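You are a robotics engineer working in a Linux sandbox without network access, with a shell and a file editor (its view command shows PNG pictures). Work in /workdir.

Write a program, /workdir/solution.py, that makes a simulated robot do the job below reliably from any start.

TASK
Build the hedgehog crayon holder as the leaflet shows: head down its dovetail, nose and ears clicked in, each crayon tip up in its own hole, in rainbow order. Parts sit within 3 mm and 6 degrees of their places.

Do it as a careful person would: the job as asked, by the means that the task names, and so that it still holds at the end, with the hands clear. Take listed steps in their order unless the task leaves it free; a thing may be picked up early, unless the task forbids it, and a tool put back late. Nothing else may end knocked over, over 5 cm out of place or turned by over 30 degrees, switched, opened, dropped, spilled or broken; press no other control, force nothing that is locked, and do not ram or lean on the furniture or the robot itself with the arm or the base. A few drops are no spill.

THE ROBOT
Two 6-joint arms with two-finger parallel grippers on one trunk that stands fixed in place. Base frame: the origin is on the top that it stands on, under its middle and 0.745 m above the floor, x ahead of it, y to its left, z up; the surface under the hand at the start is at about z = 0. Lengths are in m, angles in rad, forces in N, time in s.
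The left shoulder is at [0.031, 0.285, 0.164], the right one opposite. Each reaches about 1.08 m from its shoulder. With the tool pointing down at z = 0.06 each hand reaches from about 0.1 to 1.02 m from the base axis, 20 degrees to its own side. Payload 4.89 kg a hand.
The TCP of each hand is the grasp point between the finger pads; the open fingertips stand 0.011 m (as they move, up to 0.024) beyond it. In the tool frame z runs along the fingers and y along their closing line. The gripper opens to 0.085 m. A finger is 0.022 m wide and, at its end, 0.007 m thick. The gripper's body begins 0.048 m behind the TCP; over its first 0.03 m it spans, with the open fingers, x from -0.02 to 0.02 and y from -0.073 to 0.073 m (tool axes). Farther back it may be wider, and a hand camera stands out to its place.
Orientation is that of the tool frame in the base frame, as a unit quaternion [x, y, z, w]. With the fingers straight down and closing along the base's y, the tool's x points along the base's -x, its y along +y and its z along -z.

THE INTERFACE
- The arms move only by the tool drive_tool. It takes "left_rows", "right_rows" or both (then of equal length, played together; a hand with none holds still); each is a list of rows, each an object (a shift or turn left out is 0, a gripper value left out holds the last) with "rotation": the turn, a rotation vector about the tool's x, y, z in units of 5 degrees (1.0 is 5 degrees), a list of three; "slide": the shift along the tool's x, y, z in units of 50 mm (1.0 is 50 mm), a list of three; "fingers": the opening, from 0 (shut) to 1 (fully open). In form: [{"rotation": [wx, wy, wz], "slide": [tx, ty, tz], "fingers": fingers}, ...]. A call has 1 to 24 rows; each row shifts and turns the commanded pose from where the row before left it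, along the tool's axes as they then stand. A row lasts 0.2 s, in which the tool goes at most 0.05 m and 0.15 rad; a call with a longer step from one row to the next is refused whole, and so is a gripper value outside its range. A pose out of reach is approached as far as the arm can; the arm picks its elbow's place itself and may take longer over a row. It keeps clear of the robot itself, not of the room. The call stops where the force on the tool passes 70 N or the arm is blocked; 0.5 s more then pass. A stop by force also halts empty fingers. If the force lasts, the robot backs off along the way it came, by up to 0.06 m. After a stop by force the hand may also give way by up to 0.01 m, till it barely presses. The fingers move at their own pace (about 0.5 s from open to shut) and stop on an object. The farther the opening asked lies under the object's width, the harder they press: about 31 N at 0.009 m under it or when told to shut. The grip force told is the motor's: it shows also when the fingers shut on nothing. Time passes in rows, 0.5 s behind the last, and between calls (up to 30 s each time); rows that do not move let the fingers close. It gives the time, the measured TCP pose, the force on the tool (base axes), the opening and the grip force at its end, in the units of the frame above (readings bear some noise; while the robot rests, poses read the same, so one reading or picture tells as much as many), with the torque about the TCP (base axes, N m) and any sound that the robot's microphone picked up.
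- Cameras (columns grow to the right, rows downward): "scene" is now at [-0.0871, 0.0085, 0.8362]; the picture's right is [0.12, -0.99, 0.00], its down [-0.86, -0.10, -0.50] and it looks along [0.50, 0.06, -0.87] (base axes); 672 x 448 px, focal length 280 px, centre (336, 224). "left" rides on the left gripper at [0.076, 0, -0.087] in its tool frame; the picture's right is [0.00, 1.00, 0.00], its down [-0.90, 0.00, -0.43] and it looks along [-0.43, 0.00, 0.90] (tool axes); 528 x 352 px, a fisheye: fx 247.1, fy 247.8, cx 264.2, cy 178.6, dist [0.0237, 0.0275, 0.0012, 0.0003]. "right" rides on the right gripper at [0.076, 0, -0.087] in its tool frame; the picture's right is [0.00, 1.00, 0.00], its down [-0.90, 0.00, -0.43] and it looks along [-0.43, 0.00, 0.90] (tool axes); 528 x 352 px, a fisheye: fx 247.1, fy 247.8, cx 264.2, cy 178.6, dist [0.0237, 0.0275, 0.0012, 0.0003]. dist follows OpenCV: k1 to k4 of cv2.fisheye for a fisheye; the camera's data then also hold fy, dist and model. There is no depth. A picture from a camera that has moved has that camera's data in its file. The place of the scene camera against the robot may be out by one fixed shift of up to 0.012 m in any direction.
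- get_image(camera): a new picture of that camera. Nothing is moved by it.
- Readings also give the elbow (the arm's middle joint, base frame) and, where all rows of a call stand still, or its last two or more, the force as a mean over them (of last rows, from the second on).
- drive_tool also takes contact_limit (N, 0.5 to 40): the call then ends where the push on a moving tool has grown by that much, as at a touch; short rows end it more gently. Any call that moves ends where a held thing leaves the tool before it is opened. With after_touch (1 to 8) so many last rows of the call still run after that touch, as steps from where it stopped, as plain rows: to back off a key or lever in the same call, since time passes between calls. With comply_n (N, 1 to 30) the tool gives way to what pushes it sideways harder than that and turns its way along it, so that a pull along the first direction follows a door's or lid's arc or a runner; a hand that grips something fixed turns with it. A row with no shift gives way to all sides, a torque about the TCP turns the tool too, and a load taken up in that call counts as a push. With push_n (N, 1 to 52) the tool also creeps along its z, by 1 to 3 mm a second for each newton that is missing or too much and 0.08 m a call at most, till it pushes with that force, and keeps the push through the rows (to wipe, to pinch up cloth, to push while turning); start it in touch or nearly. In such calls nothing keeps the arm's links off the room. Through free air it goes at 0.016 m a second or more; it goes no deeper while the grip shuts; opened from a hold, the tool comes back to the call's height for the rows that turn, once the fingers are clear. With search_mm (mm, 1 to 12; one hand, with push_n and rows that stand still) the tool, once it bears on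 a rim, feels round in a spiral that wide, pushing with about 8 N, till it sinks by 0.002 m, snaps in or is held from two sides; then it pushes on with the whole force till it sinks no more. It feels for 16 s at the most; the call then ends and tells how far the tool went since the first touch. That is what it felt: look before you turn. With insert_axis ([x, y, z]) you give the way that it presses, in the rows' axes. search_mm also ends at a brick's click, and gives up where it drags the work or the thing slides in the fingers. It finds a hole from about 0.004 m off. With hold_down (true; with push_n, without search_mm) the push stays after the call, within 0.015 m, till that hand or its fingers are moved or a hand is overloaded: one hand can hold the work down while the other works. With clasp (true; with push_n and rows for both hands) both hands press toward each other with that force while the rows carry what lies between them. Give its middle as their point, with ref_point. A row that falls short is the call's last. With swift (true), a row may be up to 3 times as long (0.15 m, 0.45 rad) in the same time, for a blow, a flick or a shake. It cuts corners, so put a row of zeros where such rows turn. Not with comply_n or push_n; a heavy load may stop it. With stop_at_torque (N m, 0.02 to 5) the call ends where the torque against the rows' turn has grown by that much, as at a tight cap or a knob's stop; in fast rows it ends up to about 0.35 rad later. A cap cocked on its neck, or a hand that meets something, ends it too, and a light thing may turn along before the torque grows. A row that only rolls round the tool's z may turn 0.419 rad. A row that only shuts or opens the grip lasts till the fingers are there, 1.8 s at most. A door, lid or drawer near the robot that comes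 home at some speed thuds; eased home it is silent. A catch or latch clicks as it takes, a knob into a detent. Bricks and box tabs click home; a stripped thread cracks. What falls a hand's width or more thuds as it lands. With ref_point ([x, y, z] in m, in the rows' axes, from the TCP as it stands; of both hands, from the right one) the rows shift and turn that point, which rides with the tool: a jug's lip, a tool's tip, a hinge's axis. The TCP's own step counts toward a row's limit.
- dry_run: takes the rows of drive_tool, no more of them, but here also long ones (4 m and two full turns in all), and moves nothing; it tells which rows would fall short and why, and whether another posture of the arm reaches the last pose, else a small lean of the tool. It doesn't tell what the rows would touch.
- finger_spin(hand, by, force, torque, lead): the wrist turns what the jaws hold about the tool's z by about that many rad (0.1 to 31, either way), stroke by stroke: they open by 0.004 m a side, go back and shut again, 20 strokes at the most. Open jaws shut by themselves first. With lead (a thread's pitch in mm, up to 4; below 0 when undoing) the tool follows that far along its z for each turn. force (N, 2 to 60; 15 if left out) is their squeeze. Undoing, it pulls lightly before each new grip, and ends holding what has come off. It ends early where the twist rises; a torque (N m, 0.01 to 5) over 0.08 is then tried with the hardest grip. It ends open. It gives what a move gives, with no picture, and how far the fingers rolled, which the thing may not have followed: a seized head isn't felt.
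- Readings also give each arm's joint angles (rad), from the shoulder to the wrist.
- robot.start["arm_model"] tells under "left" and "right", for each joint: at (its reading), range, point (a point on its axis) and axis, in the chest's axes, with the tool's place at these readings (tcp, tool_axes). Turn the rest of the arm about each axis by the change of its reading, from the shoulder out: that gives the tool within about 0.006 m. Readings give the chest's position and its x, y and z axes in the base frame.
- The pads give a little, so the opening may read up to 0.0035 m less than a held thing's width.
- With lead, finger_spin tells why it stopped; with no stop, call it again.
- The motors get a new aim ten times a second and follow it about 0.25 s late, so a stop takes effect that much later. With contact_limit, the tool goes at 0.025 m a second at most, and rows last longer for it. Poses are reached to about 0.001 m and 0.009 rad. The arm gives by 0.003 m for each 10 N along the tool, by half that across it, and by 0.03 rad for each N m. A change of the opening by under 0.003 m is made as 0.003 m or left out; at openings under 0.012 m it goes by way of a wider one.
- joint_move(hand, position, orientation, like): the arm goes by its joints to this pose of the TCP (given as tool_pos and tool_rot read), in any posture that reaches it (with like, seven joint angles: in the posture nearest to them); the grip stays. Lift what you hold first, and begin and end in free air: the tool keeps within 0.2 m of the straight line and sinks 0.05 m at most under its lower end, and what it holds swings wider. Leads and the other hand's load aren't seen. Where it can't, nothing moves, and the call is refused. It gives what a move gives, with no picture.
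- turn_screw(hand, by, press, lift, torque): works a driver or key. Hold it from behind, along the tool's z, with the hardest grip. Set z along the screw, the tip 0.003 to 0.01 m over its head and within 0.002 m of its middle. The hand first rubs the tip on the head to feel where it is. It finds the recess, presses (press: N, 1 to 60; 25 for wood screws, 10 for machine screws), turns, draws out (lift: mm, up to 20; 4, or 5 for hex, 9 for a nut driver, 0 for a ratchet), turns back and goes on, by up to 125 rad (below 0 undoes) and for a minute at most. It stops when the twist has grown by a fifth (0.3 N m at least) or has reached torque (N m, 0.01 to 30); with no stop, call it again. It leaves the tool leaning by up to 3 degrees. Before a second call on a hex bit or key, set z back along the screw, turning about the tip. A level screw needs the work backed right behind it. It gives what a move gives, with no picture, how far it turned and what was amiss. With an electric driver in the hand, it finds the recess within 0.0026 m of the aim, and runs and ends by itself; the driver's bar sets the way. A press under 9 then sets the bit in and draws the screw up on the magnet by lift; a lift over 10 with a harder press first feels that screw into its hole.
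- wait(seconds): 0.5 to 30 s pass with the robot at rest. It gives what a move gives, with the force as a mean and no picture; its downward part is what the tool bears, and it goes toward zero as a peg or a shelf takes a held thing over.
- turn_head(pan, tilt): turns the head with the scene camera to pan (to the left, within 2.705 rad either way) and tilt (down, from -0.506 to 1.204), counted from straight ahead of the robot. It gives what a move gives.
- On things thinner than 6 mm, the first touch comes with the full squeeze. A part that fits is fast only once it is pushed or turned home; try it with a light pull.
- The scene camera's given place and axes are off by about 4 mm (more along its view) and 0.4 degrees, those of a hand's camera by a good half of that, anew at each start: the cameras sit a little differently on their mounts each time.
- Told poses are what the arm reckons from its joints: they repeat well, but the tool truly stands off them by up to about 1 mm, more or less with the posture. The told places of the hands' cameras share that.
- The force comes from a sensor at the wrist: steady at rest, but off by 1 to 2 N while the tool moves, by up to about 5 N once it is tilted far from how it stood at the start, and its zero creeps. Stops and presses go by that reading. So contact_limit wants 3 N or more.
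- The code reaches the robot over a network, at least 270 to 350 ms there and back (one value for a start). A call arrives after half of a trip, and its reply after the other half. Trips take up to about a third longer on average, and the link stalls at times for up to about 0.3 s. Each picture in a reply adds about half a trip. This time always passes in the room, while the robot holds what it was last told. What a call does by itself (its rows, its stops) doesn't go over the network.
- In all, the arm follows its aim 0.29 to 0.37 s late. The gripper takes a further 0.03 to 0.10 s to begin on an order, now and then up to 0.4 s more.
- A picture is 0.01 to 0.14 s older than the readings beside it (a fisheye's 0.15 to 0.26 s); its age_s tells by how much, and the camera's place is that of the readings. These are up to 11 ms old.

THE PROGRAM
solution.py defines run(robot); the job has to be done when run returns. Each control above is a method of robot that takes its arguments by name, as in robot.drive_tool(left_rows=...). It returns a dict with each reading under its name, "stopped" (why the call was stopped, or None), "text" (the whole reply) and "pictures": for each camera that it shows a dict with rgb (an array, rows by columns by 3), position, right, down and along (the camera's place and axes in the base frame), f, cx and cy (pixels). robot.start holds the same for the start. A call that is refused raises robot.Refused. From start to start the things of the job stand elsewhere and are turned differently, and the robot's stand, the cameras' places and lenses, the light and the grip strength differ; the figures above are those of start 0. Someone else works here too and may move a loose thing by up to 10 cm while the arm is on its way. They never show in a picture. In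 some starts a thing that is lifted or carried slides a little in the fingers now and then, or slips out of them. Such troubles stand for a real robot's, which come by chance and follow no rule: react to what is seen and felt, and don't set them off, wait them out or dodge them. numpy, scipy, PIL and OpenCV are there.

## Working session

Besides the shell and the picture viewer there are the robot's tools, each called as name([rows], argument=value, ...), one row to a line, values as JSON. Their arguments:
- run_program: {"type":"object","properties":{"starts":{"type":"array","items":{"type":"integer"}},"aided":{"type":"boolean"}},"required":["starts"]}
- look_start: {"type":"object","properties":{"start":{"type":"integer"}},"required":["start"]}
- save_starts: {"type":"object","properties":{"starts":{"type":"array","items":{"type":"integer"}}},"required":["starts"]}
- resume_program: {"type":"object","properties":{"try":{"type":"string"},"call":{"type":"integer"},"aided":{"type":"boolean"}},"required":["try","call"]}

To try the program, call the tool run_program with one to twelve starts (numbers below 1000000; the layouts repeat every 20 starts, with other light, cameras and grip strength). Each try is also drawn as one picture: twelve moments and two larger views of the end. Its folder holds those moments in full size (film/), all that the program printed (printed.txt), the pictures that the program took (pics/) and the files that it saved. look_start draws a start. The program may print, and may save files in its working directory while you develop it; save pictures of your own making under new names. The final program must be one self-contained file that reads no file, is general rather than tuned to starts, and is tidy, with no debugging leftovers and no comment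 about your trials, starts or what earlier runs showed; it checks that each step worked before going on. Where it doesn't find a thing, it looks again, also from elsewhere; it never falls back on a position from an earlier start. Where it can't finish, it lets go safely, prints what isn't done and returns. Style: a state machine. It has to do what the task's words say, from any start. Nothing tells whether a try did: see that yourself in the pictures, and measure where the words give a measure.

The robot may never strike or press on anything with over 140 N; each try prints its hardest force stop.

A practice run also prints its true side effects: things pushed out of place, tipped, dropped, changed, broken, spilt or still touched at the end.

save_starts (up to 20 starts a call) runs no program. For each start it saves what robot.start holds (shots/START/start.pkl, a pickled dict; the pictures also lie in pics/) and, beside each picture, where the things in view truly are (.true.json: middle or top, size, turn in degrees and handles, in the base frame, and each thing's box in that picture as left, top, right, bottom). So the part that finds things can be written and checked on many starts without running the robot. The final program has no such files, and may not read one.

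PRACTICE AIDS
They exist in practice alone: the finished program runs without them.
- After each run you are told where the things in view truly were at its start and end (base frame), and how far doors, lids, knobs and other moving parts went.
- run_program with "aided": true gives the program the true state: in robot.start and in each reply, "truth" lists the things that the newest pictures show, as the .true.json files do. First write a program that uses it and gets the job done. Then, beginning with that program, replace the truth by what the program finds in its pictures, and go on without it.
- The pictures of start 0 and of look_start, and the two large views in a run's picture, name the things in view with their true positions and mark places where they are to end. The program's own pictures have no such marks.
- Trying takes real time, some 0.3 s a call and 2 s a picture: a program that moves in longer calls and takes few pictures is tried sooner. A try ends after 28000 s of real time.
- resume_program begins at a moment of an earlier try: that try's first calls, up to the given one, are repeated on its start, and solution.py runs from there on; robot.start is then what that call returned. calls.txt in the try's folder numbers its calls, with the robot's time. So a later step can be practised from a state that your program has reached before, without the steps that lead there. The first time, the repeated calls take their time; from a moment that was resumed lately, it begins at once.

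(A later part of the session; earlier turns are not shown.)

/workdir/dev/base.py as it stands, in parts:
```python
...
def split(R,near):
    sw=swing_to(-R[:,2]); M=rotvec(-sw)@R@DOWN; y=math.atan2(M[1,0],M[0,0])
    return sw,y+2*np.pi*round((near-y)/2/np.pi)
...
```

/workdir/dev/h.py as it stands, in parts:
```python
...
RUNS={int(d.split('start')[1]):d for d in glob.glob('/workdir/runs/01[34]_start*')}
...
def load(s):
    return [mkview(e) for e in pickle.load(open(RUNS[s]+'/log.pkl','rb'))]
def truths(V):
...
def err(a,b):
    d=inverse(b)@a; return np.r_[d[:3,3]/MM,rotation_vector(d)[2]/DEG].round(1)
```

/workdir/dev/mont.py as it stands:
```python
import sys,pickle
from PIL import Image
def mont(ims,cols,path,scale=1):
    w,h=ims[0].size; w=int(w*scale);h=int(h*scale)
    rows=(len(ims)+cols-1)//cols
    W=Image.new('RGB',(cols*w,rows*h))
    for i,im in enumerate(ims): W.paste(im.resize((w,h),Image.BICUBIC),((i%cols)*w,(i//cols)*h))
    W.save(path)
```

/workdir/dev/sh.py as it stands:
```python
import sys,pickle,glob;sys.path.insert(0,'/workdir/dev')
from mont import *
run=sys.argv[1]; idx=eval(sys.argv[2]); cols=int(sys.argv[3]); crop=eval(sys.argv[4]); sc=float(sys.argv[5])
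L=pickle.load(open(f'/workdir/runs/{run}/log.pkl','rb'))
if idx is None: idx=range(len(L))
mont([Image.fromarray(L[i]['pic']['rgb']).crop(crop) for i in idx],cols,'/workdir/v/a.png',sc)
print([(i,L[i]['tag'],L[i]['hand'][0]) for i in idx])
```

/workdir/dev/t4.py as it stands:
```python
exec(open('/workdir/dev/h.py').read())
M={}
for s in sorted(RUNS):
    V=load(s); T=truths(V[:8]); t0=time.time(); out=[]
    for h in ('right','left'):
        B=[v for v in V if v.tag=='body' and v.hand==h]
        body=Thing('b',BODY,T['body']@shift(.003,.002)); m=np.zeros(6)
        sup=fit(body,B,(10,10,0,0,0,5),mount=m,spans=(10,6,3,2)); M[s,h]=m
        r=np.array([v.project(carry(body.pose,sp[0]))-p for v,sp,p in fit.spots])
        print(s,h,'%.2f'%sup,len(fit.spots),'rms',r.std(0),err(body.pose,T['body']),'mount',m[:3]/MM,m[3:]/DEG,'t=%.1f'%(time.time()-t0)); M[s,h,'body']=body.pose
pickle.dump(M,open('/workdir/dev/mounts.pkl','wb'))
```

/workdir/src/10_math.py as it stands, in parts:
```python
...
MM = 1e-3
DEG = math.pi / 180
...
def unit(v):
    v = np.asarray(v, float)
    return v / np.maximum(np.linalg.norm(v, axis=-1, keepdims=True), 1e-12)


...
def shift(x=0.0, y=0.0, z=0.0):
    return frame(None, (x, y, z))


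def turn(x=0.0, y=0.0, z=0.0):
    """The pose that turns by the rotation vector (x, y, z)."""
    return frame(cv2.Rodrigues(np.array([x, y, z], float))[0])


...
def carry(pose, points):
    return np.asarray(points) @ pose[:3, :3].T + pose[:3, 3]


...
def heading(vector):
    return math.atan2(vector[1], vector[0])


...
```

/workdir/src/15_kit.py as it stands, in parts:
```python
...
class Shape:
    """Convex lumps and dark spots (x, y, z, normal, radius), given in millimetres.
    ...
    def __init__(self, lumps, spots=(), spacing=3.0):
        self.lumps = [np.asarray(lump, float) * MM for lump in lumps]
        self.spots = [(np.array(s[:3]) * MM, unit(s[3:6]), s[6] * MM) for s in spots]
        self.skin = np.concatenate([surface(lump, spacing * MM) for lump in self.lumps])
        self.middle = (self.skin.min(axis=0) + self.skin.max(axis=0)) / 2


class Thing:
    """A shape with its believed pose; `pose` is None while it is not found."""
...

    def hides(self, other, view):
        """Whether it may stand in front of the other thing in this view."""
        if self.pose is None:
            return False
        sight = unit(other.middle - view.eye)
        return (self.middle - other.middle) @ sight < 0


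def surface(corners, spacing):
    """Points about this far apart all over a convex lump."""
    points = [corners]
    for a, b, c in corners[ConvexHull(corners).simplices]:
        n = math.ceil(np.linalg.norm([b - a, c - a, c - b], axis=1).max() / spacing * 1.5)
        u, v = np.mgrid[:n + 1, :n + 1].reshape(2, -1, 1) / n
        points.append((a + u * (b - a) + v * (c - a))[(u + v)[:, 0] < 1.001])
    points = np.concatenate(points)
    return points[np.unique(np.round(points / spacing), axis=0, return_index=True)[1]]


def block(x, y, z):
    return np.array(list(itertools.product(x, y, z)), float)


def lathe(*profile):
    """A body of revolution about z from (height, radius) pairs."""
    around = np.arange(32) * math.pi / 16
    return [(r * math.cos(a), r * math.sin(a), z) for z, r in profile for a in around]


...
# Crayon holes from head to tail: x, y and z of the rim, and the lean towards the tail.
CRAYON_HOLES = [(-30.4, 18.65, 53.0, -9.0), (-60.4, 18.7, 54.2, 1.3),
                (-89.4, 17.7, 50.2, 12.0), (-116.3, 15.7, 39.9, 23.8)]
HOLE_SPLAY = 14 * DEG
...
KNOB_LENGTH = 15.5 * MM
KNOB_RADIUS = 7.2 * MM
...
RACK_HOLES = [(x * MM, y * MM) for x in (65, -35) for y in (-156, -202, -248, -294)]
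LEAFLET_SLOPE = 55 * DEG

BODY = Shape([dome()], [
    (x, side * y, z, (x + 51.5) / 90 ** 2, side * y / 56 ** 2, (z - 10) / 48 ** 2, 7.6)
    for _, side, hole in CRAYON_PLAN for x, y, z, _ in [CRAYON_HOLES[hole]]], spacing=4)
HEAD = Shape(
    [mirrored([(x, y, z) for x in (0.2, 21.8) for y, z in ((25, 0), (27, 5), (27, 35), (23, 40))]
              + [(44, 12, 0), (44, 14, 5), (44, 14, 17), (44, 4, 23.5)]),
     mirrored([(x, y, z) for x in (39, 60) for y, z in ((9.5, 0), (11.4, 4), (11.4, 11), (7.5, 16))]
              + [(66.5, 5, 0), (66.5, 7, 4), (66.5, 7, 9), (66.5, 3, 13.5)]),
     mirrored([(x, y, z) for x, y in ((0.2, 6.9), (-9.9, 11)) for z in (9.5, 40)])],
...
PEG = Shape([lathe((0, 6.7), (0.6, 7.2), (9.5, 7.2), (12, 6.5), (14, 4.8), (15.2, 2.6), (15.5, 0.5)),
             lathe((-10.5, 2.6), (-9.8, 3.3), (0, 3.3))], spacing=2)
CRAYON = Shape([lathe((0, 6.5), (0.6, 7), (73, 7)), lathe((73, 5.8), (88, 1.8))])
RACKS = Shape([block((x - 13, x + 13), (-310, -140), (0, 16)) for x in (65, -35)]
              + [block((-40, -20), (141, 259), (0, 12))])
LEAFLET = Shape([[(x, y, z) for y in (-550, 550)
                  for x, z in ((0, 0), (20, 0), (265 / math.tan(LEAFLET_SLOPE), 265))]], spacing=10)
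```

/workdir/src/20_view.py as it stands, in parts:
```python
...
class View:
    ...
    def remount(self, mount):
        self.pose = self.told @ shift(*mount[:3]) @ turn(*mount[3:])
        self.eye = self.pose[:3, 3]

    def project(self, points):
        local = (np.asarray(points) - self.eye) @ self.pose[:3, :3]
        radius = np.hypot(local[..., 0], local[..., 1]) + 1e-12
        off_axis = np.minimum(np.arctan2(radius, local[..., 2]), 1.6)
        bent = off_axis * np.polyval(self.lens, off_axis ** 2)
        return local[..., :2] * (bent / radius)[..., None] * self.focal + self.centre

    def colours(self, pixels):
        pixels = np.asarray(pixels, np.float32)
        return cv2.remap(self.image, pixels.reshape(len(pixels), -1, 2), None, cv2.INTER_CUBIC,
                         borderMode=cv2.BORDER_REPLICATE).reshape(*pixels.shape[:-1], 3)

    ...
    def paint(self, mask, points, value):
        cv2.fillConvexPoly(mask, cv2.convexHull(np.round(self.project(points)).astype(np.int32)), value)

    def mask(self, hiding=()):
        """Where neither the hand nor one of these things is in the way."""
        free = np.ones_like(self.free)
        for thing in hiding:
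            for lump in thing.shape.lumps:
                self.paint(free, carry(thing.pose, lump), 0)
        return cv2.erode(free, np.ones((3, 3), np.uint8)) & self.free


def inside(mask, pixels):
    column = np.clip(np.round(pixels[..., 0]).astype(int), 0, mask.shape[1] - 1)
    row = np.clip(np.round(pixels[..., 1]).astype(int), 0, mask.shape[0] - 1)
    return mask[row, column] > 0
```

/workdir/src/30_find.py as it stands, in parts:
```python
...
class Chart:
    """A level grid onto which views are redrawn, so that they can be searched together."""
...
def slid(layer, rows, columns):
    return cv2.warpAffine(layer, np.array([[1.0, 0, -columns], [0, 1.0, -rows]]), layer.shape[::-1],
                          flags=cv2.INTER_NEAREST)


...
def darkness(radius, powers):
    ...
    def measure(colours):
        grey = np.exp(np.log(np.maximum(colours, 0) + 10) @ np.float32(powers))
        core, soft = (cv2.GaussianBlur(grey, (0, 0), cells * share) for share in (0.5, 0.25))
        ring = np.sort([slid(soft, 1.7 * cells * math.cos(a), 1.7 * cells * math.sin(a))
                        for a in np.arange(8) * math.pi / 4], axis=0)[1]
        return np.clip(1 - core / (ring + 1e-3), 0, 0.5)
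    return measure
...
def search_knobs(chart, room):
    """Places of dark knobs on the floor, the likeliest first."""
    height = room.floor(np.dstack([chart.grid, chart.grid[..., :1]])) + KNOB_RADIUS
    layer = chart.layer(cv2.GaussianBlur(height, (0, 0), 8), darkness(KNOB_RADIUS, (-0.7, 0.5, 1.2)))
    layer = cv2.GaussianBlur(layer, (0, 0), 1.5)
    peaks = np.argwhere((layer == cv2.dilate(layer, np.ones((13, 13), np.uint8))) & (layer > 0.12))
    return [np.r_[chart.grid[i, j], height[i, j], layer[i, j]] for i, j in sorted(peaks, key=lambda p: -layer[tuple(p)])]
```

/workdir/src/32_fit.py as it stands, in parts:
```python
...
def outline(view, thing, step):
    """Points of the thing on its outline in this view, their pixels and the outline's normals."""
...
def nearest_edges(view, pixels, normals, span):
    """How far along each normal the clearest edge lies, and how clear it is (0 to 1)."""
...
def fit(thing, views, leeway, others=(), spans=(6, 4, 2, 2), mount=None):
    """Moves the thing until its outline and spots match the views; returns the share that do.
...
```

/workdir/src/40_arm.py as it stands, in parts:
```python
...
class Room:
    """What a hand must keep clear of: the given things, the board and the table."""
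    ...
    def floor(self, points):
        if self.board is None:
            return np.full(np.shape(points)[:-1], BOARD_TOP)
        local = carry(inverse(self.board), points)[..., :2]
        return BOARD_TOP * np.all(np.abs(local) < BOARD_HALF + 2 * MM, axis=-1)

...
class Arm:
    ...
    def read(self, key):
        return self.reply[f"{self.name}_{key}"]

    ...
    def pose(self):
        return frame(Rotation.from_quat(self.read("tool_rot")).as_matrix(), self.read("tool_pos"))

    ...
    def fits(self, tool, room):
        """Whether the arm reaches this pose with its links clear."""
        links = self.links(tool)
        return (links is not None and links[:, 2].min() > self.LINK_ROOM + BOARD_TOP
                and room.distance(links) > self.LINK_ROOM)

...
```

```bash
cd /workdir && python - <<'EOF'
s=open('/workdir/src/15_kit.py').read()
s=s.replace('''[(-30.4, 18.65, 53.0, -9.0), (-60.4, 18.7, 54.2, 1.3),
                (-89.4, 17.7, 50.2, 12.0), (-116.3, 15.7, 39.9, 23.8)]''','''[(-30.85, 18.5, 52.5, -9.0), (-60.5, 18.5, 53.75, 1.3),
                (-89.2, 17.55, 49.8, 12.0), (-115.95, 15.55, 39.5, 23.8)]''')
open('/workdir/src/15_kit.py','w').write(s)
EOF
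python dev/t4.py >/dev/null; cat >> src/32_fit.py <<'EOF'


def lying(middle, yaw, reach):
    """The pose of a round thing that lies with its z towards `yaw` and this far along it at `middle`."""
    return shift(*middle) @ turn(z=yaw) @ turn(y=math.pi / 2) @ shift(z=-reach)


def fit_knob(knob, views, others):
    """The best fitting peg with its knob at this place, and how well it fits."""
    trials = []
    for yaw in np.arange(0, 360, 30) * DEG:
        peg = Thing("peg", PEG, lying(knob, yaw, KNOB_LENGTH / 2))
        trials.append((fit(peg, views, (0, 3, 3, 15, 0, 0), others, (4, 3, 2)), peg))
    peg = max(trials, key=lambda trial: trial[0])[1]
    return fit(peg, views, (2, 3, 3, 15, 10, 0), others, (3, 2, 2)), peg
EOF
cat > dev/t6.py <<'EOF'
exec(open('/workdir/dev/h.py').read())
M=pickle.load(open('/workdir/dev/mounts.pkl','rb'))
def draw(vs,th,half=32,sc=3):
    ims=[]
    for v in vs:
        m=v.project(th.middle).round().astype(int)
        im=np.array(Image.fromarray(np.uint8(255*(v.image/255)**.7)).crop((m[0]-half,m[1]-half,m[0]+half,m[1]+half)).resize((2*half*sc,)*2,Image.BICUBIC))
        for u in outline(v,th,2)[1]: cv2.circle(im,tuple(np.round((u-m+half+.5)*sc-.5).astype(int).tolist()),0,(0,255,0),-1)
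        ims.append(Image.fromarray(im))
    return ims
IM=[]
for s in sorted(RUNS):
    V=load(s); T=truths(V[:8]); board=T['board']
    for v in V: v.remount(M[s,v.hand])
    head=Thing('h',HEAD,T['head']@shift(.002,.002)); H=[v for v in V if v.tag=='head']
    sup=fit(head,H,(10,10,0,0,0,10)); r=np.array([v.project(carry(head.pose,sp[0]))-p for v,sp,p in fit.spots])
    print(s,'head %.2f'%sup,len(H),len(fit.spots),r.std(0),err(head.pose,T['head']))
    things=[Thing('r',RACKS,board),Thing('b',BODY,M[s,'left','body']),head]+[Thing('c',CRAYON,board@shift(*h)) for h in RACK_HOLES]
    L=T['leaflet']; things.append(Thing('l',Shape([[(x,y,z) for y in(-210,210) for x,z in((0,0),(20,0),(150,265))]],spacing=30),shift(*L['centre'][:2])@turn(z=(L['yaw']+90)*DEG)@shift(-.0965)))
    K=search_knobs(Chart(V[:8],(.38,0),np.array([.27,.56]),things),Room([],board))
    o=[]
    for k in K[:7]:
        near=sorted(V[:8],key=lambda v:np.linalg.norm(v.eye-k[:3]))[:3]
        sup,peg=fit_knob(k[:3],near,things)
        o.append('%.2f/%.2f%s'%(k[3],sup,next(('*' for p in T['pegs'] if np.hypot(*(k[:2]-p['centre'][:2]))<.012),'')))
    print('    ',' '.join(o))
    for tag in dict.fromkeys(str(v.tag) for v in V if v.tag[0]=='peg'):
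        P=[v for v in V if str(v.tag)==tag]; c=np.array(P[0].tag[2]); t0=time.time()
        tr=min([t for t in P[-1].truth if t['name']==P[0].tag[1]],key=lambda t:np.linalg.norm(t['centre']-c))
        ks=search_knobs(Chart(P,c,.03,things),Room([],board))
        if not ks: print('      none',tag); continue
        sup,peg=fit_knob(ks[0][:3],P,things)
        z=peg.pose[:3,2]; col=np.median(np.concatenate([v.colours(v.project(carry(peg.pose,lathe((.005,.003),(.01,.003))))) for v in P]),0)
        print('      ',tr['name'][9:],len(P),'%.2f/%.2f'%(ks[0][3],sup),(peg.middle-tr['centre'])/MM,'yaw %.0f/%.0f elev %.0f'%(heading(z)/DEG,tr['yaw'],math.asin(z[2])/DEG),col,'t=%.1f'%(time.time()-t0))
        IM+=draw(P[:1]+P[-1:],peg)
mont(IM,10,'/workdir/v/a.png',1)
EOF
time python dev/t6.py
```

```text
0 head 0.69 2 8 [0.35 0.35] [-0.8 -0.1 -0.   0.6]
     0.46/0.86* 0.45/0.83* 0.41/0.89* 0.31/0.36 0.18/0.74 0.17/0.48 0.15/0.25
       ear 3 0.47/0.85 [0.69 0.   1.13] yaw 138/139 elev 5 [117.5   61.66  40.07] t=0.3
       ear 3 0.48/0.84 [ 0.4  -0.25  1.01] yaw -61/-58 elev 4 [77.19 35.74 18.5 ] t=0.3
       nose 3 0.48/0.83 [ 0.19 -0.34  0.36] yaw -84/93 elev 4 [15.34 11.74  9.93] t=0.3
3 head 0.71 2 9 [0.34 0.31] [-0.5 -0.3 -0.  -0.2]
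     0.47/0.87* 0.46/0.88* 0.46/0.87* 0.15/0.33 0.15/0.21
       ear 3 0.47/0.86 [-0.24 -0.45  0.75] yaw 161/160 elev 3 [52.91 31.73 23.94] t=0.3
       ear 3 0.47/0.82 [-0.39 -0.16  0.08] yaw 37/33 elev 7 [65.99 38.72 26.23] t=0.3
       nose 3 0.45/0.85 [-0.22 -0.66  1.36] yaw -165/13 elev -3 [ 9.39  9.17 10.89] t=0.3
6 head 0.71 2 10 [0.34 0.44] [-0.3 -0.5 -0.   0.5]
     0.46/0.86* 0.44/0.81* 0.37/0.82* 0.29/0.29 0.17/0.09 0.16/0.38 0.16/0.23
       ear 3 0.45/0.56 [-4.44  5.45 -1.19] yaw -58/124 elev 23 [84.35 50.52 38.62] t=0.3
       ear 3 0.47/0.82 [ 0.14 -0.31 -0.1 ] yaw -57/-54 elev 4 [85.48 43.55 27.11] t=0.3
       nose 3 0.48/0.82 [-0.23  0.22  1.15] yaw -31/148 elev -5 [9.04 8.05 9.  ] t=0.3
8 head 0.72 2 10 [0.47 0.44] [-0.3 -0.8 -0.   0.4]
     0.45/0.83* 0.43/0.83* 0.20/0.68* 0.17/0.21 0.15/0.34 0.14/0.17 0.13/0.63
       ear 3 0.48/0.75 [-0.3  -0.    1.05] yaw 55/52 elev -1 [56.35 31.52 22.75] t=0.3
       ear 3 0.15/0.45 [ 3.11 -0.54  1.52] yaw 164/166 elev -1 [58.14 30.77 20.63] t=0.3
       nose 3 0.38/0.82 [-0.77 -0.19 -0.29] yaw 40/-138 elev 2 [7.67 7.11 8.63] t=0.3
9 head 0.74 2 9 [0.45 0.28] [-1.4 -0.1 -0.  -0.6]
     0.46/0.87* 0.45/0.81* 0.33/0.96* 0.32/0.33 0.16/0.29 0.15/0.23
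       ear 3 0.48/0.82 [-0.45 -0.69  0.21] yaw -65/-63 elev -1 [33.03 17.33 13.34] t=0.3
       ear 2 0.36/0.83 [ 1.69  0.07 -4.43] yaw 162/-107 elev 6 [69.09 42.91 33.77] t=0.2
       nose 3 0.43/0.89 [-0.06 -0.71  0.21] yaw -2/179 elev -3 [10.64 10.66 13.24] t=0.3
11 head 0.75 2 8 [0.3  0.28] [ 0.   1.  -0.  -0.1]
     0.47/0.88* 0.46/0.83* 0.44/0.79* 0.14/0.26 0.13/0.24
       ear 3 0.48/0.82 [0.7  0.67 0.46] yaw -10/-11 elev 2 [45.47 26.07 19.01] t=0.3
       ear 3 0.48/0.80 [0.59 0.18 0.62] yaw -23/-23 elev 5 [66.12 36.96 23.25] t=0.3
       nose 3 0.48/0.83 [0.43 0.06 1.26] yaw -27/155 elev -3 [10.31 10.15 11.42] t=0.3
14 head 0.71 2 10 [0.35 0.36] [-0.5  1.2 -0.  -0. ]
     0.45/0.82* 0.44/0.77* 0.37/0.84* 0.16/0.25 0.13/0.30 0.12/0.24
      none ('peg', 'hedgehog ear', [0.403, 0.227, 0.016])
       ear 3 0.46/0.89 [ 0.92 -0.28  0.39] yaw 91/86 elev 5 [85.59 52.56 37.78] t=0.3
       nose 1 0.41/0.89 [ 0.58  0.35 -3.21] yaw 102/-75 elev 6 [18.69 20.26 20.73] t=0.1
16 head 0.65 2 10 [0.33 0.3 ] [-1.  -0.1 -0.  -0.4]
     0.47/0.82* 0.44/0.88* 0.38/0.81* 0.16/0.23 0.15/0.10 0.15/0.33 0.12/0.51
       ear 3 0.47/0.86 [0.05 0.48 0.75] yaw -177/-175 elev 4 [68.81 41.5  34.41] t=0.3
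       ear 3 0.46/0.82 [0.31 0.39 1.01] yaw 95/91 elev 2 [94.29 60.14 45.03] t=0.3
       nose 3 0.35/0.89 [0.18 0.05 0.79] yaw 3/-176 elev -1 [29.91 29.71 31.84] t=0.3
17 head 0.67 2 10 [0.35 0.27] [-0.2  0.9 -0.  -0. ]
     0.43/0.89* 0.41/0.88* 0.28/0.32 0.24/0.14 0.23/0.82* 0.17/0.31 0.15/0.24
       ear 3 0.46/0.84 [ 0.76 -1.17  0.93] yaw 123/120 elev 2 [87.35 54.86 40.24] t=0.3
      none ('peg', 'hedgehog ear', [0.523, 0.159, 0.007])
       nose 3 0.46/0.88 [ 1.26 -0.81  0.49] yaw 91/-89 elev 1 [17.29 16.39 15.98] t=0.3
18 head 0.65 2 10 [0.3  0.29] [-0.7  0.1 -0.   0.2]
     0.47/0.85* 0.41/0.81* 0.39/0.88* 0.25/0.37 0.17/0.28 0.14/0.27 0.12/0.43
       ear 3 0.48/0.83 [-0.17  0.26  0.94] yaw 64/60 elev 1 [55.24 33.14 22.98] t=0.3
       ear 3 0.45/0.81 [-0.19  0.27  0.95] yaw -180/-180 elev 8 [79.09 47.7  32.66] t=0.3
       nose 3 0.47/0.88 [-0.02  0.23  1.15] yaw -22/158 elev -2 [8.72 8.18 7.99] t=0.3
19 head 0.64 2 8 [0.34 0.32] [-0.8 -0.5 -0.   0.4]
     0.44/0.77* 0.35/0.75* 0.35/0.82* 0.26/0.83 0.19/0.26 0.15/0.42 0.13/0.41
       ear 3 0.25/0.82 [0.29 0.03 0.37] yaw 121/119 elev 1 [74.26 53.42 49.99] t=0.3
       ear 3 0.46/0.85 [0.39 0.05 1.02] yaw -72/-70 elev 7 [95.49 60.27 45.83] t=0.3
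       nose 3 0.35/0.87 [ 0.41 -0.31  1.17] yaw 172/-8 elev -1 [25.95 30.51 36.03] t=0.3
real	0m34.726s
user	0m35.013s
sys	0m0.484s
```

View /workdir/v/a.png

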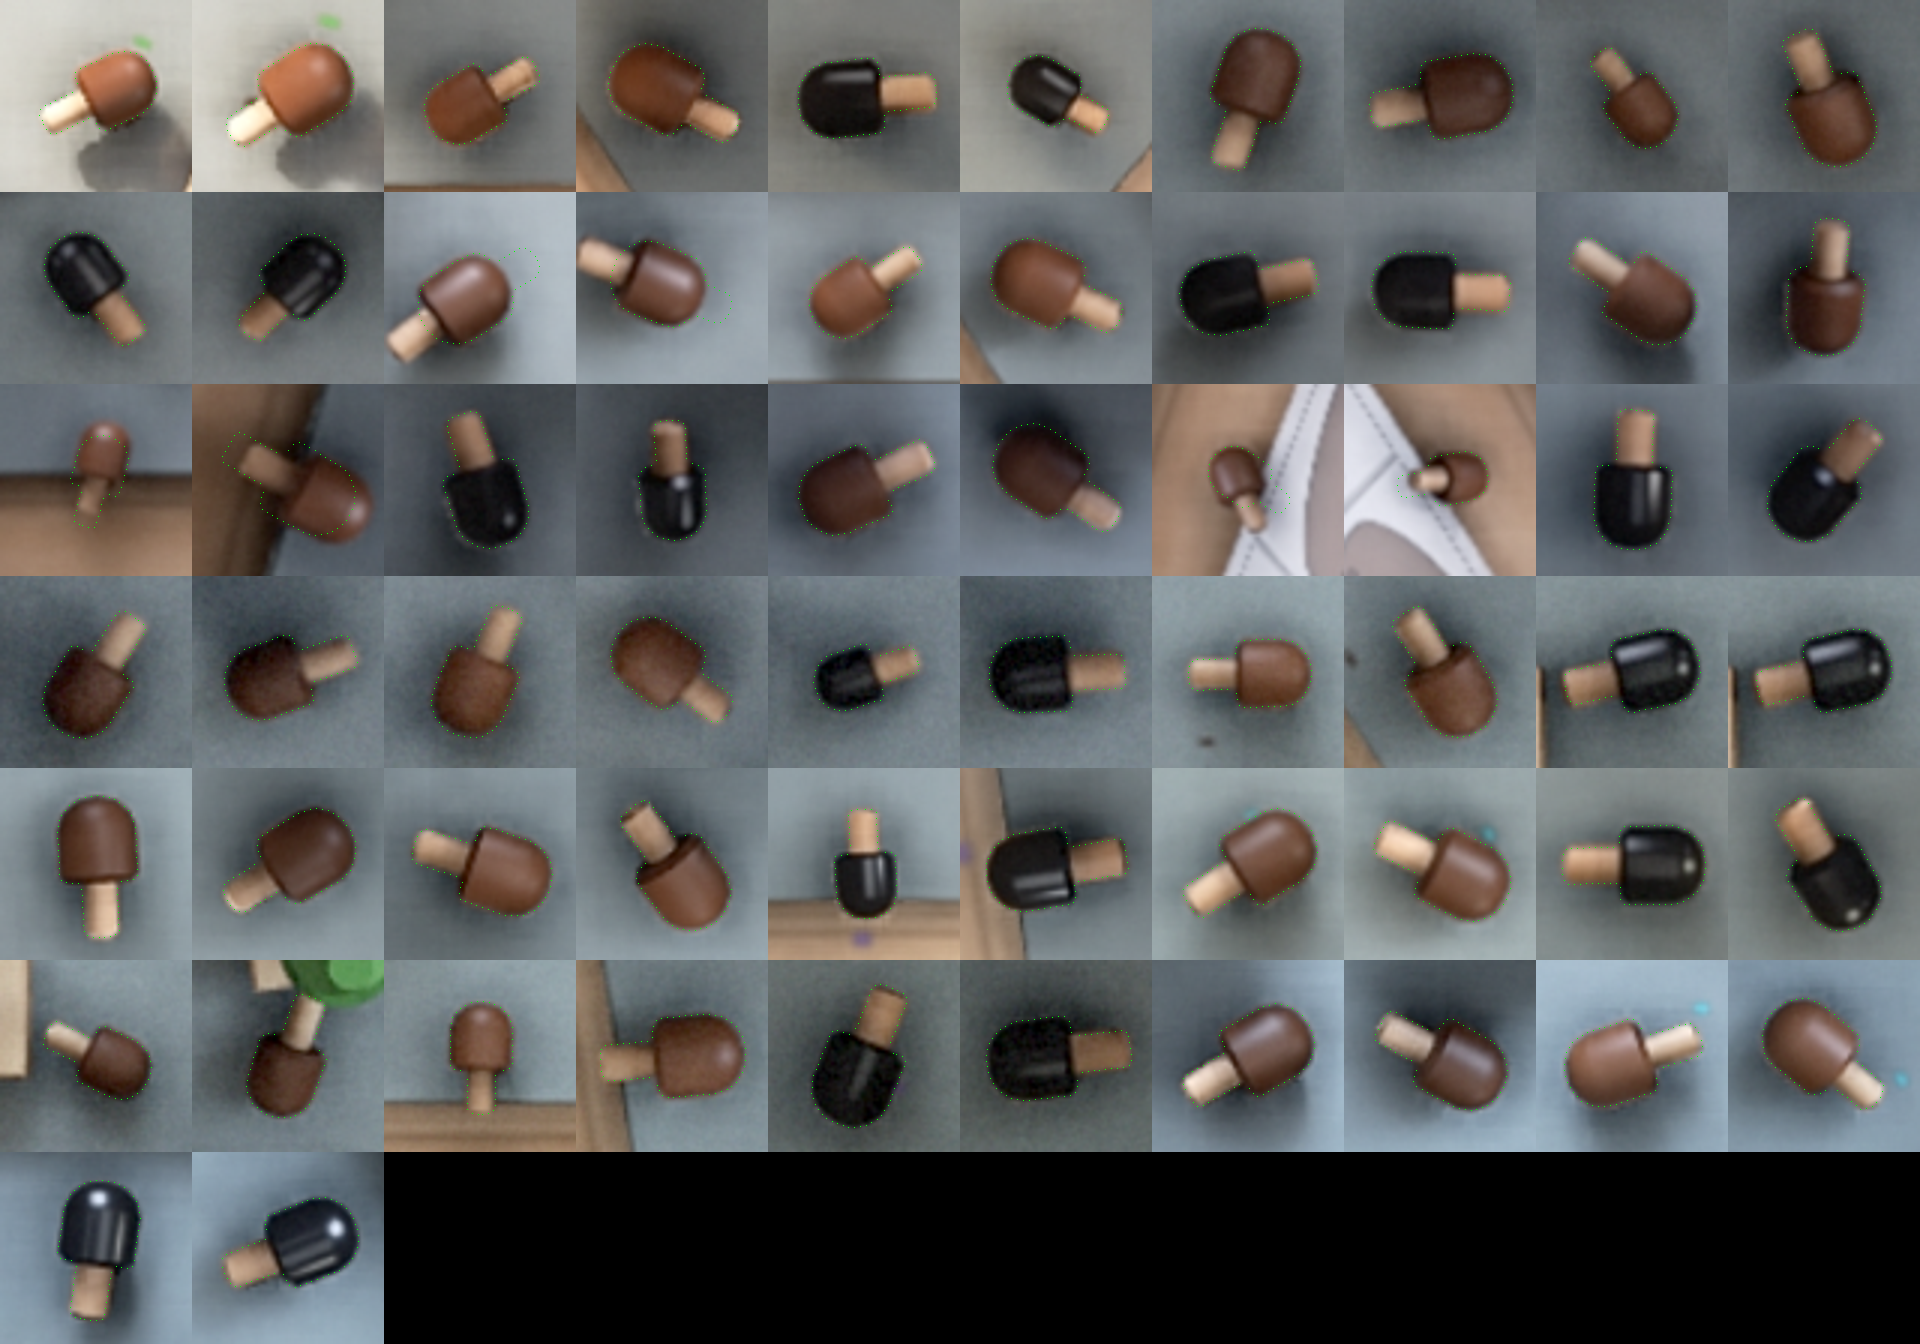

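```bash
cd /workdir && cat > dev/t7.py <<'EOF'
exec(open('/workdir/dev/h.py').read())
M=pickle.load(open('/workdir/dev/mounts.pkl','rb'))
def dk(radius,powers,q,core_s,ringr):
    cells = radius / Chart.CELL
    def measure(colours):
        grey = np.exp(np.log(np.maximum(cv2.GaussianBlur(colours,(0,0),1), 0) + 10) @ np.float32(powers))
        core, soft = (cv2.GaussianBlur(grey, (0, 0), cells * share) for share in (core_s, 0.2))
        ring = np.sort([slid(soft, ringr * cells * math.cos(a), ringr * cells * math.sin(a)) for a in np.arange(8) * math.pi / 4], axis=0)[q]
        return np.clip(1 - core / (ring+1e-3), 0, 0.5)
    return measure
CF=[(p,q,c,r) for p in((-.7,.5,1.2),(-1.5,2.5,0),(-1,1.5,.5)) for q in(1,2) for c,r in((.5,1.7),(.65,1.6))]
R={c:[] for c in CF}
for s in sorted(RUNS):
    V=load(s); T=truths(V[:8]); board=T['board']
    for v in V: v.remount(M[s,v.hand])
    head=Thing('h',HEAD,T['head']); things=[Thing('r',RACKS,board),Thing('b',BODY,M[s,'left','body']),head]+[Thing('c',CRAYON,board@shift(*h)) for h in RACK_HOLES]
    L=T['leaflet']; things.append(Thing('l',Shape([[(x,y,z) for y in(-210,210) for x,z in((12,0),(20,0),(170,265))]],spacing=30),shift(*L['centre'][:2])@turn(z=(L['yaw']+90)*DEG)@shift(-.0965)))
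    ch=Chart(V[:8],(.38,0),np.array([.21,.5]),things); room=Room([],board)
    height=cv2.GaussianBlur(room.floor(np.dstack([ch.grid, ch.grid[..., :1]])) + KNOB_RADIUS,(0,0),8)
    for c in CF:
        layer=cv2.GaussianBlur(ch.layer(height,dk(KNOB_RADIUS,*c)),(0,0),1.5)
        peaks = np.argwhere((layer == cv2.dilate(layer, np.ones((13, 13), np.uint8))) & (layer > 0.05))
        tr=[];fa=[0]
        for p in T['pegs']: tr.append(max([layer[i,j] for i,j in peaks if np.hypot(*(ch.grid[i,j]-p['centre'][:2]))<.012]+[0]))
        fa=[layer[i,j] for i,j in peaks if min(np.hypot(*(ch.grid[i,j]-p['centre'][:2])) for p in T['pegs'])>.012]
        R[c].append((min(tr),max(fa)))
for c in CF: a=np.array(R[c]); print(c,'\n   true',a[:,0],'\n   fals',a[:,1])
EOF
time python dev/t7.py; python dev/sh.py 014_start17 None 1 "(0,0,5,5)" 1 | tr ')' '\n' | grep -n peg | head -20
```

```text
((-0.7, 0.5, 1.2), 1, 0.5, 1.7) 
   true [0.4  0.45 0.36 0.19 0.33 0.43 0.35 0.37 0.23 0.38 0.33] 
   fals [0.18 0.14 0.15 0.19 0.14 0.13 0.15 0.14 0.16 0.15 0.18]
((-0.7, 0.5, 1.2), 1, 0.65, 1.6) 
   true [0.29 0.34 0.26 0.1  0.23 0.31 0.23 0.26 0.13 0.3  0.21] 
   fals [0.1  0.09 0.1  0.13 0.1  0.08 0.1  0.09 0.1  0.1  0.13]
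((-0.7, 0.5, 1.2), 2, 0.5, 1.7) 
   true [0.45 0.48 0.41 0.28 0.38 0.46 0.45 0.42 0.31 0.43 0.41] 
   fals [0.32 0.18 0.23 0.25 0.18 0.17 0.19 0.17 0.19 0.2  0.23]
((-0.7, 0.5, 1.2), 2, 0.65, 1.6) 
   true [0.39 0.42 0.32 0.18 0.3  0.39 0.36 0.35 0.2  0.37 0.3 ] 
   fals [0.28 0.14 0.18 0.19 0.14 0.14 0.15 0.13 0.14 0.17 0.19]
((-1.5, 2.5, 0), 1, 0.5, 1.7) 
   true [0.41 0.46 0.37 0.24 0.39 0.43 0.37 0.39 0.28 0.41 0.35] 
   fals [0.19 0.17 0.2  0.2  0.19 0.15 0.17 0.16 0.19 0.18 0.23]
((-1.5, 2.5, 0), 1, 0.65, 1.6) 
   true [0.3  0.35 0.27 0.13 0.27 0.33 0.24 0.28 0.17 0.31 0.22] 
   fals [0.13 0.11 0.14 0.14 0.13 0.1  0.12 0.11 0.13 0.12 0.17]
((-1.5, 2.5, 0), 2, 0.5, 1.7) 
   true [0.46 0.48 0.42 0.33 0.43 0.46 0.46 0.44 0.35 0.46 0.42] 
   fals [0.31 0.18 0.23 0.26 0.2  0.18 0.19 0.17 0.19 0.2  0.25]
((-1.5, 2.5, 0), 2, 0.65, 1.6) 
   true [0.4  0.43 0.34 0.23 0.35 0.4  0.37 0.36 0.25 0.4  0.32] 
   fals [0.27 0.15 0.17 0.2  0.14 0.14 0.15 0.14 0.14 0.16 0.19]
((-1, 1.5, 0.5), 1, 0.5, 1.7) 
   true [0.4  0.45 0.36 0.21 0.36 0.43 0.36 0.39 0.24 0.4  0.34] 
   fals [0.18 0.15 0.17 0.2  0.16 0.14 0.17 0.15 0.17 0.17 0.2 ]
((-1, 1.5, 0.5), 1, 0.65, 1.6) 
   true [0.28 0.35 0.26 0.11 0.25 0.32 0.24 0.28 0.15 0.3  0.22] 
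   fals [0.11 0.1  0.12 0.14 0.11 0.09 0.11 0.1  0.11 0.11 0.14]
((-1, 1.5, 0.5), 2, 0.5, 1.7) 
   true [0.45 0.48 0.41 0.3  0.41 0.46 0.46 0.44 0.32 0.45 0.41] 
   fals [0.31 0.18 0.23 0.26 0.17 0.17 0.19 0.17 0.18 0.2  0.23]
((-1, 1.5, 0.5), 2, 0.65, 1.6) 
   true [0.39 0.42 0.32 0.2  0.32 0.39 0.36 0.36 0.22 0.38 0.31] 
   fals [0.27 0.15 0.17 0.2  0.14 0.14 0.14 0.14 0.14 0.16 0.18]
23:, (22, ('peg', 'hedgehog ear', [0.468, 0.113, 0.016]
25:, (23, ('peg', 'hedgehog ear', [0.468, 0.113, 0.016]
27:, (24, ('peg', 'hedgehog ear', [0.468, 0.113, 0.016]
29:, (25, ('peg', 'hedgehog ear', [0.523, 0.159, 0.007]
31:, (26, ('peg', 'hedgehog ear', [0.523, 0.159, 0.007]
33:, (27, ('peg', 'hedgehog nose', [0.381, 0.328, 0.016]
35:, (28, ('peg', 'hedgehog nose', [0.381, 0.328, 0.016]
37:, (29, ('peg', 'hedgehog nose', [0.381, 0.328, 0.016]
real	0m38.960s
user	0m43.103s
sys	0m1.235s
```

```bash
cd /workdir && python dev/sh.py 014_start17 "[25,26]" 2 "(0,0,528,352)" 1.6
```

```text
[(25, ('peg', 'hedgehog ear', [0.523, 0.159, 0.007]), 'l'), (26, ('peg', 'hedgehog ear', [0.523, 0.159, 0.007]), 'l')]
```

View /workdir/v/a.png

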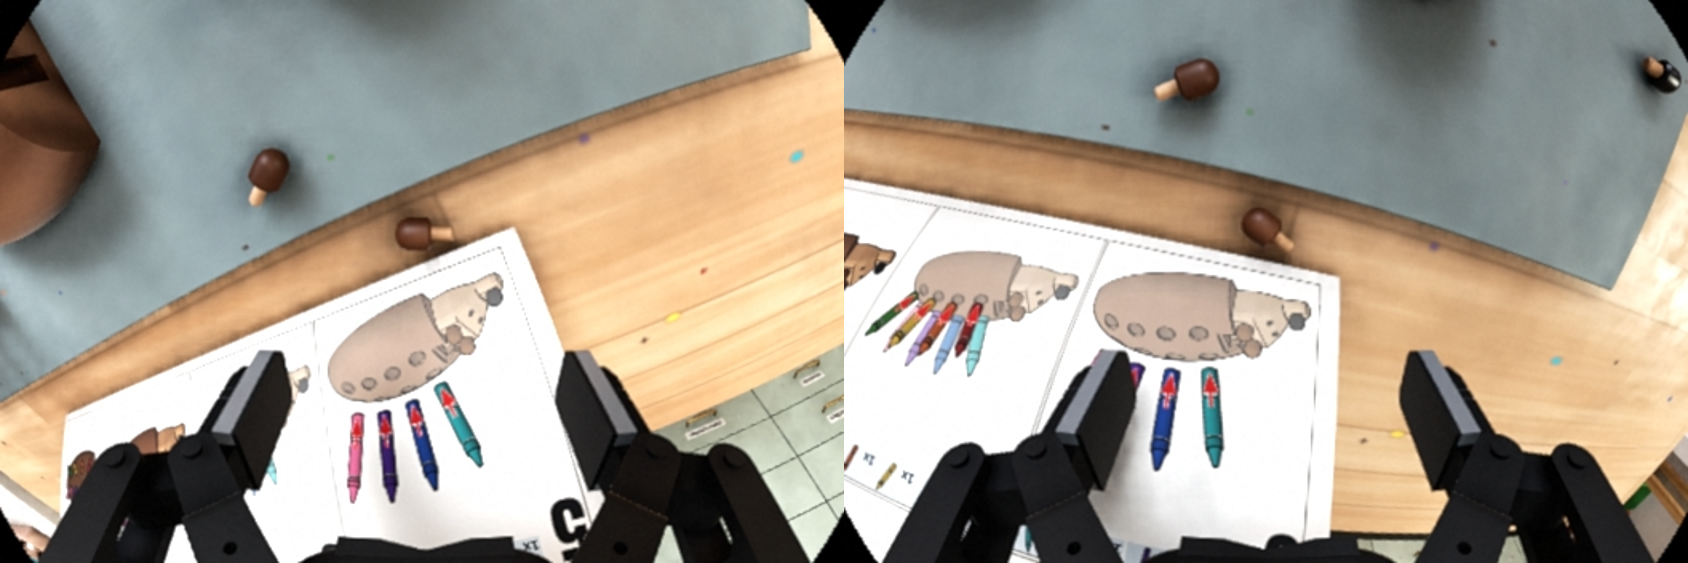

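```bash
cd /workdir && python - <<'EOF'
s=open('/workdir/src/15_kit.py').read()
a=s.index('    def hides(self, other, view):'); b=s.index('def surface(')
s=s[:a].rstrip()+'\n\n\n'+s[b:]
s=s.replace('''        self.skin = np.concatenate([surface(lump, spacing * MM) for lump in self.lumps])
''','''        self.skins = [surface(lump, spacing * MM) for lump in self.lumps]
        self.skin = np.concatenate(self.skins)
''')
a=s.index('LEAFLET = Shape(')
s=s[:a]+'''LEAFLET = Shape([[(x, y + side, z) for side in (-30, 30) for x, z in ((0, 0), (193, 0), (186, 265))]
                 for y in range(-180, 181, 60)], spacing=8)
'''
open('/workdir/src/15_kit.py','w').write(s)
s=open('/workdir/src/20_view.py').read()
a=s.index('    def mask(self, hiding=()):'); b=s.index('def inside(')
s=s[:a]+'''    def mask(self, hiding, depth=np.inf):
        """Where neither the hand nor a part of these things nearer than `depth` is in the way."""
        free = np.ones_like(self.free)
        for thing in hiding:
            for skin in thing.shape.skins:
                points = carry(thing.pose, skin)
                points = points[np.linalg.norm(points - self.eye, axis=1) < depth]
                points = points[unit(points - self.eye) @ self.pose[:3, 2] > 0.3]
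                if len(points):
                    self.paint(free, points, 0)
        return cv2.erode(free, np.ones((3, 3), np.uint8)) & self.free


'''+s[b:]
open('/workdir/src/20_view.py','w').write(s)
s=open('/workdir/src/30_find.py').read()
s=s.replace("axis=0)[1]\n        return np.clip(1 - core","axis=0)[2]\n        return np.clip(1 - core").replace("(-0.7, 0.5, 1.2)","(-1.5, 2.5, 0)").replace("layer > 0.12","layer > 0.16")
s=s.replace("grey = np.exp(np.log(np.maximum(colours, 0) + 10) @ np.float32(powers))","grey = np.exp(np.log(cv2.GaussianBlur(colours, (0, 0), 0.7).clip(0) + 10) @ np.float32(powers))")
open('/workdir/src/30_find.py','w').write(s)
EOF
cat > dev/t8.py <<'EOF'
exec(open('/workdir/dev/h.py').read())
M=pickle.load(open('/workdir/dev/mounts.pkl','rb'))
C={}
for s in sorted(RUNS):
    V=load(s); T=truths(V[:8]); board=T['board']
    for v in V: v.remount(M[s,v.hand])
    L=T['leaflet']; foot=shift(*L['centre'][:2])@turn(z=(L['yaw']+90)*DEG)@shift(-.0965)
    if s in(0,3,9,14):
        best=[]
        for sl in range(48,76):
          for dx in (-4,-2,0,2,4):
            u,w=np.mgrid[.01:.12:.002,-.2:.2:.002]; P=carry(foot,np.dstack([dx*MM+u*math.cos(sl*DEG),w,u*math.sin(sl*DEG)]))
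            I=[(v.colours(v.project(P))[...,1],inside(v.free,v.project(P))) for v in (V[1],V[5],V[2],V[6])]
            c=[np.corrcoef(a[m&n],b[m&n])[0,1] for (a,m),(b,n) in itertools.combinations(I,2) if (m&n).sum()>500]
            best.append((np.mean(c),sl,dx))
        print(s,sorted(best)[-3:])
    for t in T['crayons']:
        P=np.array([[*t['centre'][:2],z] for z in np.linspace(.045,.08,8)])
        col=np.concatenate([v.colours(v.project(P))[inside(v.free,v.project(P))] for v in V[:4]])
        C.setdefault(t['name'].split()[0],[]).append(np.median(col,0))
for k,c in C.items():
    c=np.array(c); h=cv2.cvtColor(np.float32(c[None]/255),cv2.COLOR_RGB2HSV)[0]
    print(k,np.median(c,0),'H',h[:,0].round(),'S',h[:,1],'V',h[:,2].min(),h[:,2].max())
EOF
time python dev/t8.py
```

```text
0 [(np.float64(0.8546961046594836), 63, 2), (np.float64(0.8551775177739099), 62, 0), (np.float64(0.8552424203945566), 61, -2)]
3 [(np.float64(0.9346211856054597), 60, -4), (np.float64(0.9425110103638956), 61, -2), (np.float64(0.9427910314294988), 62, 0)]
9 [(np.float64(0.9249030581398063), 63, 0), (np.float64(0.9294686066935975), 61, -2), (np.float64(0.933586197235706), 60, -4)]
14 [(np.float64(0.9562483718830245), 59, -2), (np.float64(0.9566825938759377), 61, 2), (np.float64(0.9598240828249347), 60, 0)]
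red [110.5   20.39  19.49] H [  3.   1.   1. 357. 359. 360. 359.   1.   1.   1. 359.] S [0.81 0.83 0.84 0.75 0.85 0.89 0.79 0.82 0.89 0.81 0.85] V 0.30419233 0.83406764
orange [129.69  51.9   16.54] H [17. 18. 18. 21. 20. 17. 17. 22. 19. 18. 18.] S [0.83 0.87 0.88 0.85 0.85 0.87 0.89 0.82 0.87 0.88 0.83] V 0.39388493 0.78184927
yellow [156.23 127.96  39.12] H [46. 43. 43. 48. 45. 42. 44. 48. 44. 45. 46.] S [0.71 0.77 0.77 0.71 0.76 0.81 0.76 0.74 0.78 0.76 0.69] V 0.48649466 0.8650302
green [26.99 61.04 20.38] H [ 95. 108. 107. 112. 115. 111. 108. 118. 108. 107. 114.] S [0.65 0.73 0.67 0.72 0.62 0.75 0.66 0.65 0.66 0.65 0.67] V 0.13848494 0.45772848
teal [13.79 74.02 76.57] H [172. 182. 180. 188. 189. 181. 183. 182. 178. 178. 188.] S [0.64 0.8  0.8  0.84 0.86 0.89 0.84 0.77 0.82 0.8  0.82] V 0.22351757 0.40801263
blue [15.43 41.34 96.58] H [217. 221. 222. 223. 222. 223. 222. 220. 221. 221. 223.] S [0.66 0.83 0.85 0.8  0.88 0.87 0.85 0.83 0.87 0.84 0.88] V 0.27085924 0.6333495
purple [48.27 21.81 86.76] H [284. 265. 266. 266. 259. 262. 263. 263. 267. 267. 258.] S [0.64 0.7  0.75 0.7  0.76 0.77 0.76 0.68 0.77 0.75 0.76] V 0.20564881 0.41983294
pink [167.86  87.88 122.23] H [344. 340. 339. 321. 326. 341. 332. 331. 338. 338. 328.] S [0.31 0.54 0.51 0.43 0.49 0.59 0.51 0.51 0.49 0.49 0.47] V 0.4828324 0.9953021
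real	0m3.802s
user	0m3.711s
sys	0m0.256s
```

```bash
cd /workdir && python - <<'EOF'
s=open('/workdir/src/15_kit.py').read()
s=s.replace("(193, 0), (186, 265))","(193, 0), (147, 265))").replace("LEAFLET_SLOPE = 55 * DEG\n","")
open('/workdir/src/15_kit.py','w').write(s)
EOF
cat > dev/t9.py <<'EOF'
exec(open('/workdir/dev/h.py').read())
M=pickle.load(open('/workdir/dev/mounts.pkl','rb'))
class S2:
    def __init__(s,l): s.lumps=[np.asarray(x,float)*MM for x in l]; s.middle=np.concatenate(s.lumps).mean(0); s.spots=[]
def boxfit(V,board,x,others):
    x=np.array(x,float)
    mk=lambda x:block((x[0],x[1]),(x[2],x[3]),(0,x[4]))
    for span in (5,4,3,2,2):
        D=[]; th=Thing('b',S2([mk(x)]),board)
        for v in V:
            P,u,n=outline(v,th,2); ok=inside(v.mask(others),u)
            if ok.sum()<20: continue
            P,u,n=P[ok],u[ok],n[ok]; off,cl=nearest_edges(v,u,n,span)
            f=(P/MM-[x[0],x[2],0])/[x[1]-x[0],x[3]-x[2],x[4]]; D.append((v,f,u+n*off[:,None],n,cl))
        res=lambda y:np.concatenate([w*np.sum((v.project(carry(board,(f*[y[1]-y[0],y[3]-y[2],y[4]]+[y[0],y[2],0])*MM))-q)*n,1) for v,f,q,n,w in D])
        x=least_squares(res,x,loss='soft_l1',f_scale=.4).x
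    return x
for s in (0,3,9,11,16,18):
    V=load(s); T=truths(V[:8]); board=T['board']
    for v in V: v.remount(M[s,v.hand])
    oth=[Thing('c',CRAYON,board@shift(*h)) for h in RACK_HOLES]+[Thing('b',BODY,T['body']),Thing('h',HEAD,T['head'])]
    W=[v for v in V if v.tag in('survey','crayons','body')]
    print(s,boxfit(W,board,(52,78,-310,-140,16),oth),boxfit(W,board,(-48,-22,-310,-140,16),oth),boxfit(W,board,(-40,-20,141,259,12),oth))
EOF
python dev/t9.py; grep -h -i -m3 "stopped\|leant\|heard" runs/00[789]*/printed.txt | head -20; cat dev/e8.py | head -70
```

```text
0 [  50.     78.47 -309.32 -142.32   16.26] [ -50.57  -26.01 -309.38 -142.28   16.12] [-40.06 -20.55 142.05 256.08  12.9 ]
3 [  51.13   76.77 -305.73 -142.3    19.54] [ -49.8   -22.35 -307.34 -142.31   17.38] [-41.34 -20.75 142.26 258.    11.06]
9 [  52.6    78.94 -307.88 -141.8    15.44] [ -50.11  -26.29 -307.19 -141.89   16.65] [-40.5  -21.07 142.62 256.57  13.77]
11 [  50.85   77.24 -305.74 -141.96   18.99] [ -49.97  -26.27 -306.54 -141.87   16.77] [-39.43 -20.23 143.78 259.67  12.2 ]
16 [  51.29   77.09 -305.36 -142.04   19.61] [ -49.71  -26.94 -306.04 -141.75   16.62] [-39.99 -19.59 143.17 259.06  11.63]
18 [  50.95   76.8  -306.22 -141.87   19.16] [ -49.81  -25.65 -307.87 -141.6    15.95] [-40.48 -19.89 143.04 258.93  11.53]
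   >> stopped in row 1 (left hand): touch
   >> stopped in row 1 (left hand): touch
   >> heard: snap
   >> stopped in row 1 (left hand): touch
   >> stopped in row 1 (left hand): touch
   >> stopped in row 1 (left hand): touch
   >> stopped in row 3 (left hand): the held thing left the tool; the commanded pose is now the measured one
   >> the left wrist leant on something, up to 20 N
HOLES=[(18.65,11.6,62.0,-9.5),(18.7,-18.4,63.2,1.3),(17.7,-47.4,59.2,12.5),(15.7,-74.3,48.9,23.5)]
def crayon(b,h,name,xy,side,i,dy):
    lat,y,z,t=HOLES[i]
    hole=V(.3651+side*lat*1e-3,y*1e-3+dy,z*1e-3); ax=unit([side*math.tan(D(14)),-math.tan(D(t)),1])
    R=Rz(D(90))@DOWN; L=0.046+0.024
    g=V(xy[0],xy[1],0.009+L)
    b.jmove(h,g+[0,0,.12],R,fingers=.035/.085); b.move(h,g+[0,0,.06],hold=2); b.snap(h,'pre')
    b.move(h,g); b.grip(h,0)
    b.move(h,g+[0,0,.15],step=.02,hold=2); b.snap(h,'held')
    R=rotvec(swing_to(ax))@R
    t=hole+ax*L
    u=t+ax*.03; b.jmove(h,V(u[0],u[1],.23),R); b.move(h,u); b.move(h,t+ax*.006,hold=2); b.snap(h,'over')
    for d in (.004,.010,.016,.028):
        b.move(h,t-ax*d,contact_limit=5,step=.003,hold=0)
        if b.last['stopped']: break
    print('DEPTH',name,((t-b.pose(h)[0])@ax*1000).round(1))
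    b.truth(name,h)
    b.grip(h,.024); b.move(h,t+ax*.05,hold=2); b.truth(name,h); u=t+ax*.05; b.move(h,V(u[0],u[1],.2))
def run(robot):
    b=Bot(robot); h='right'
    b.truth('body',h)
    b.move(h,[.38,-.15,.2])
    dy=0.0007
    crayon(b,h,'pink',(.41,-.156),1,3,dy)
    crayon(b,h,'purple',(.31,-.202),1,2,dy)
    crayon(b,h,'blue',(.41,-.248),1,1,dy)
    crayon(b,h,'teal',(.31,-.294),1,0,dy)
    crayon(b,h,'green',(.31,-.156),-1,3,dy)
    crayon(b,h,'yellow',(.41,-.294),-1,2,dy)
    crayon(b,h,'orange',(.31,-.248),-1,1,dy)
    crayon(b,h,'red',(.41,-.202),-1,0,dy)
    b.jmove(h,[.365,-.05,.22],Rz(D(90))@DOWN)
    b.look(h,[0.365,-0.03,0.08],0.22,Rz(D(90))@Ry(D(25))@DOWN,'done')
    b.look(h,[0.365,-0.03,0.08],0.22,Rz(D(90))@Ry(D(-20))@DOWN,'done')
    b.jmove(h,[.365,-.05,.22],Rz(D(0))@DOWN)
    b.look(h,[0.365,-0.03,0.08],0.22,Rz(D(0))@Ry(D(25))@DOWN,'done')
    b.look(h,[0.365,-0.03,0.08],0.22,Rz(D(0))@Ry(D(-20))@DOWN,'done')
```

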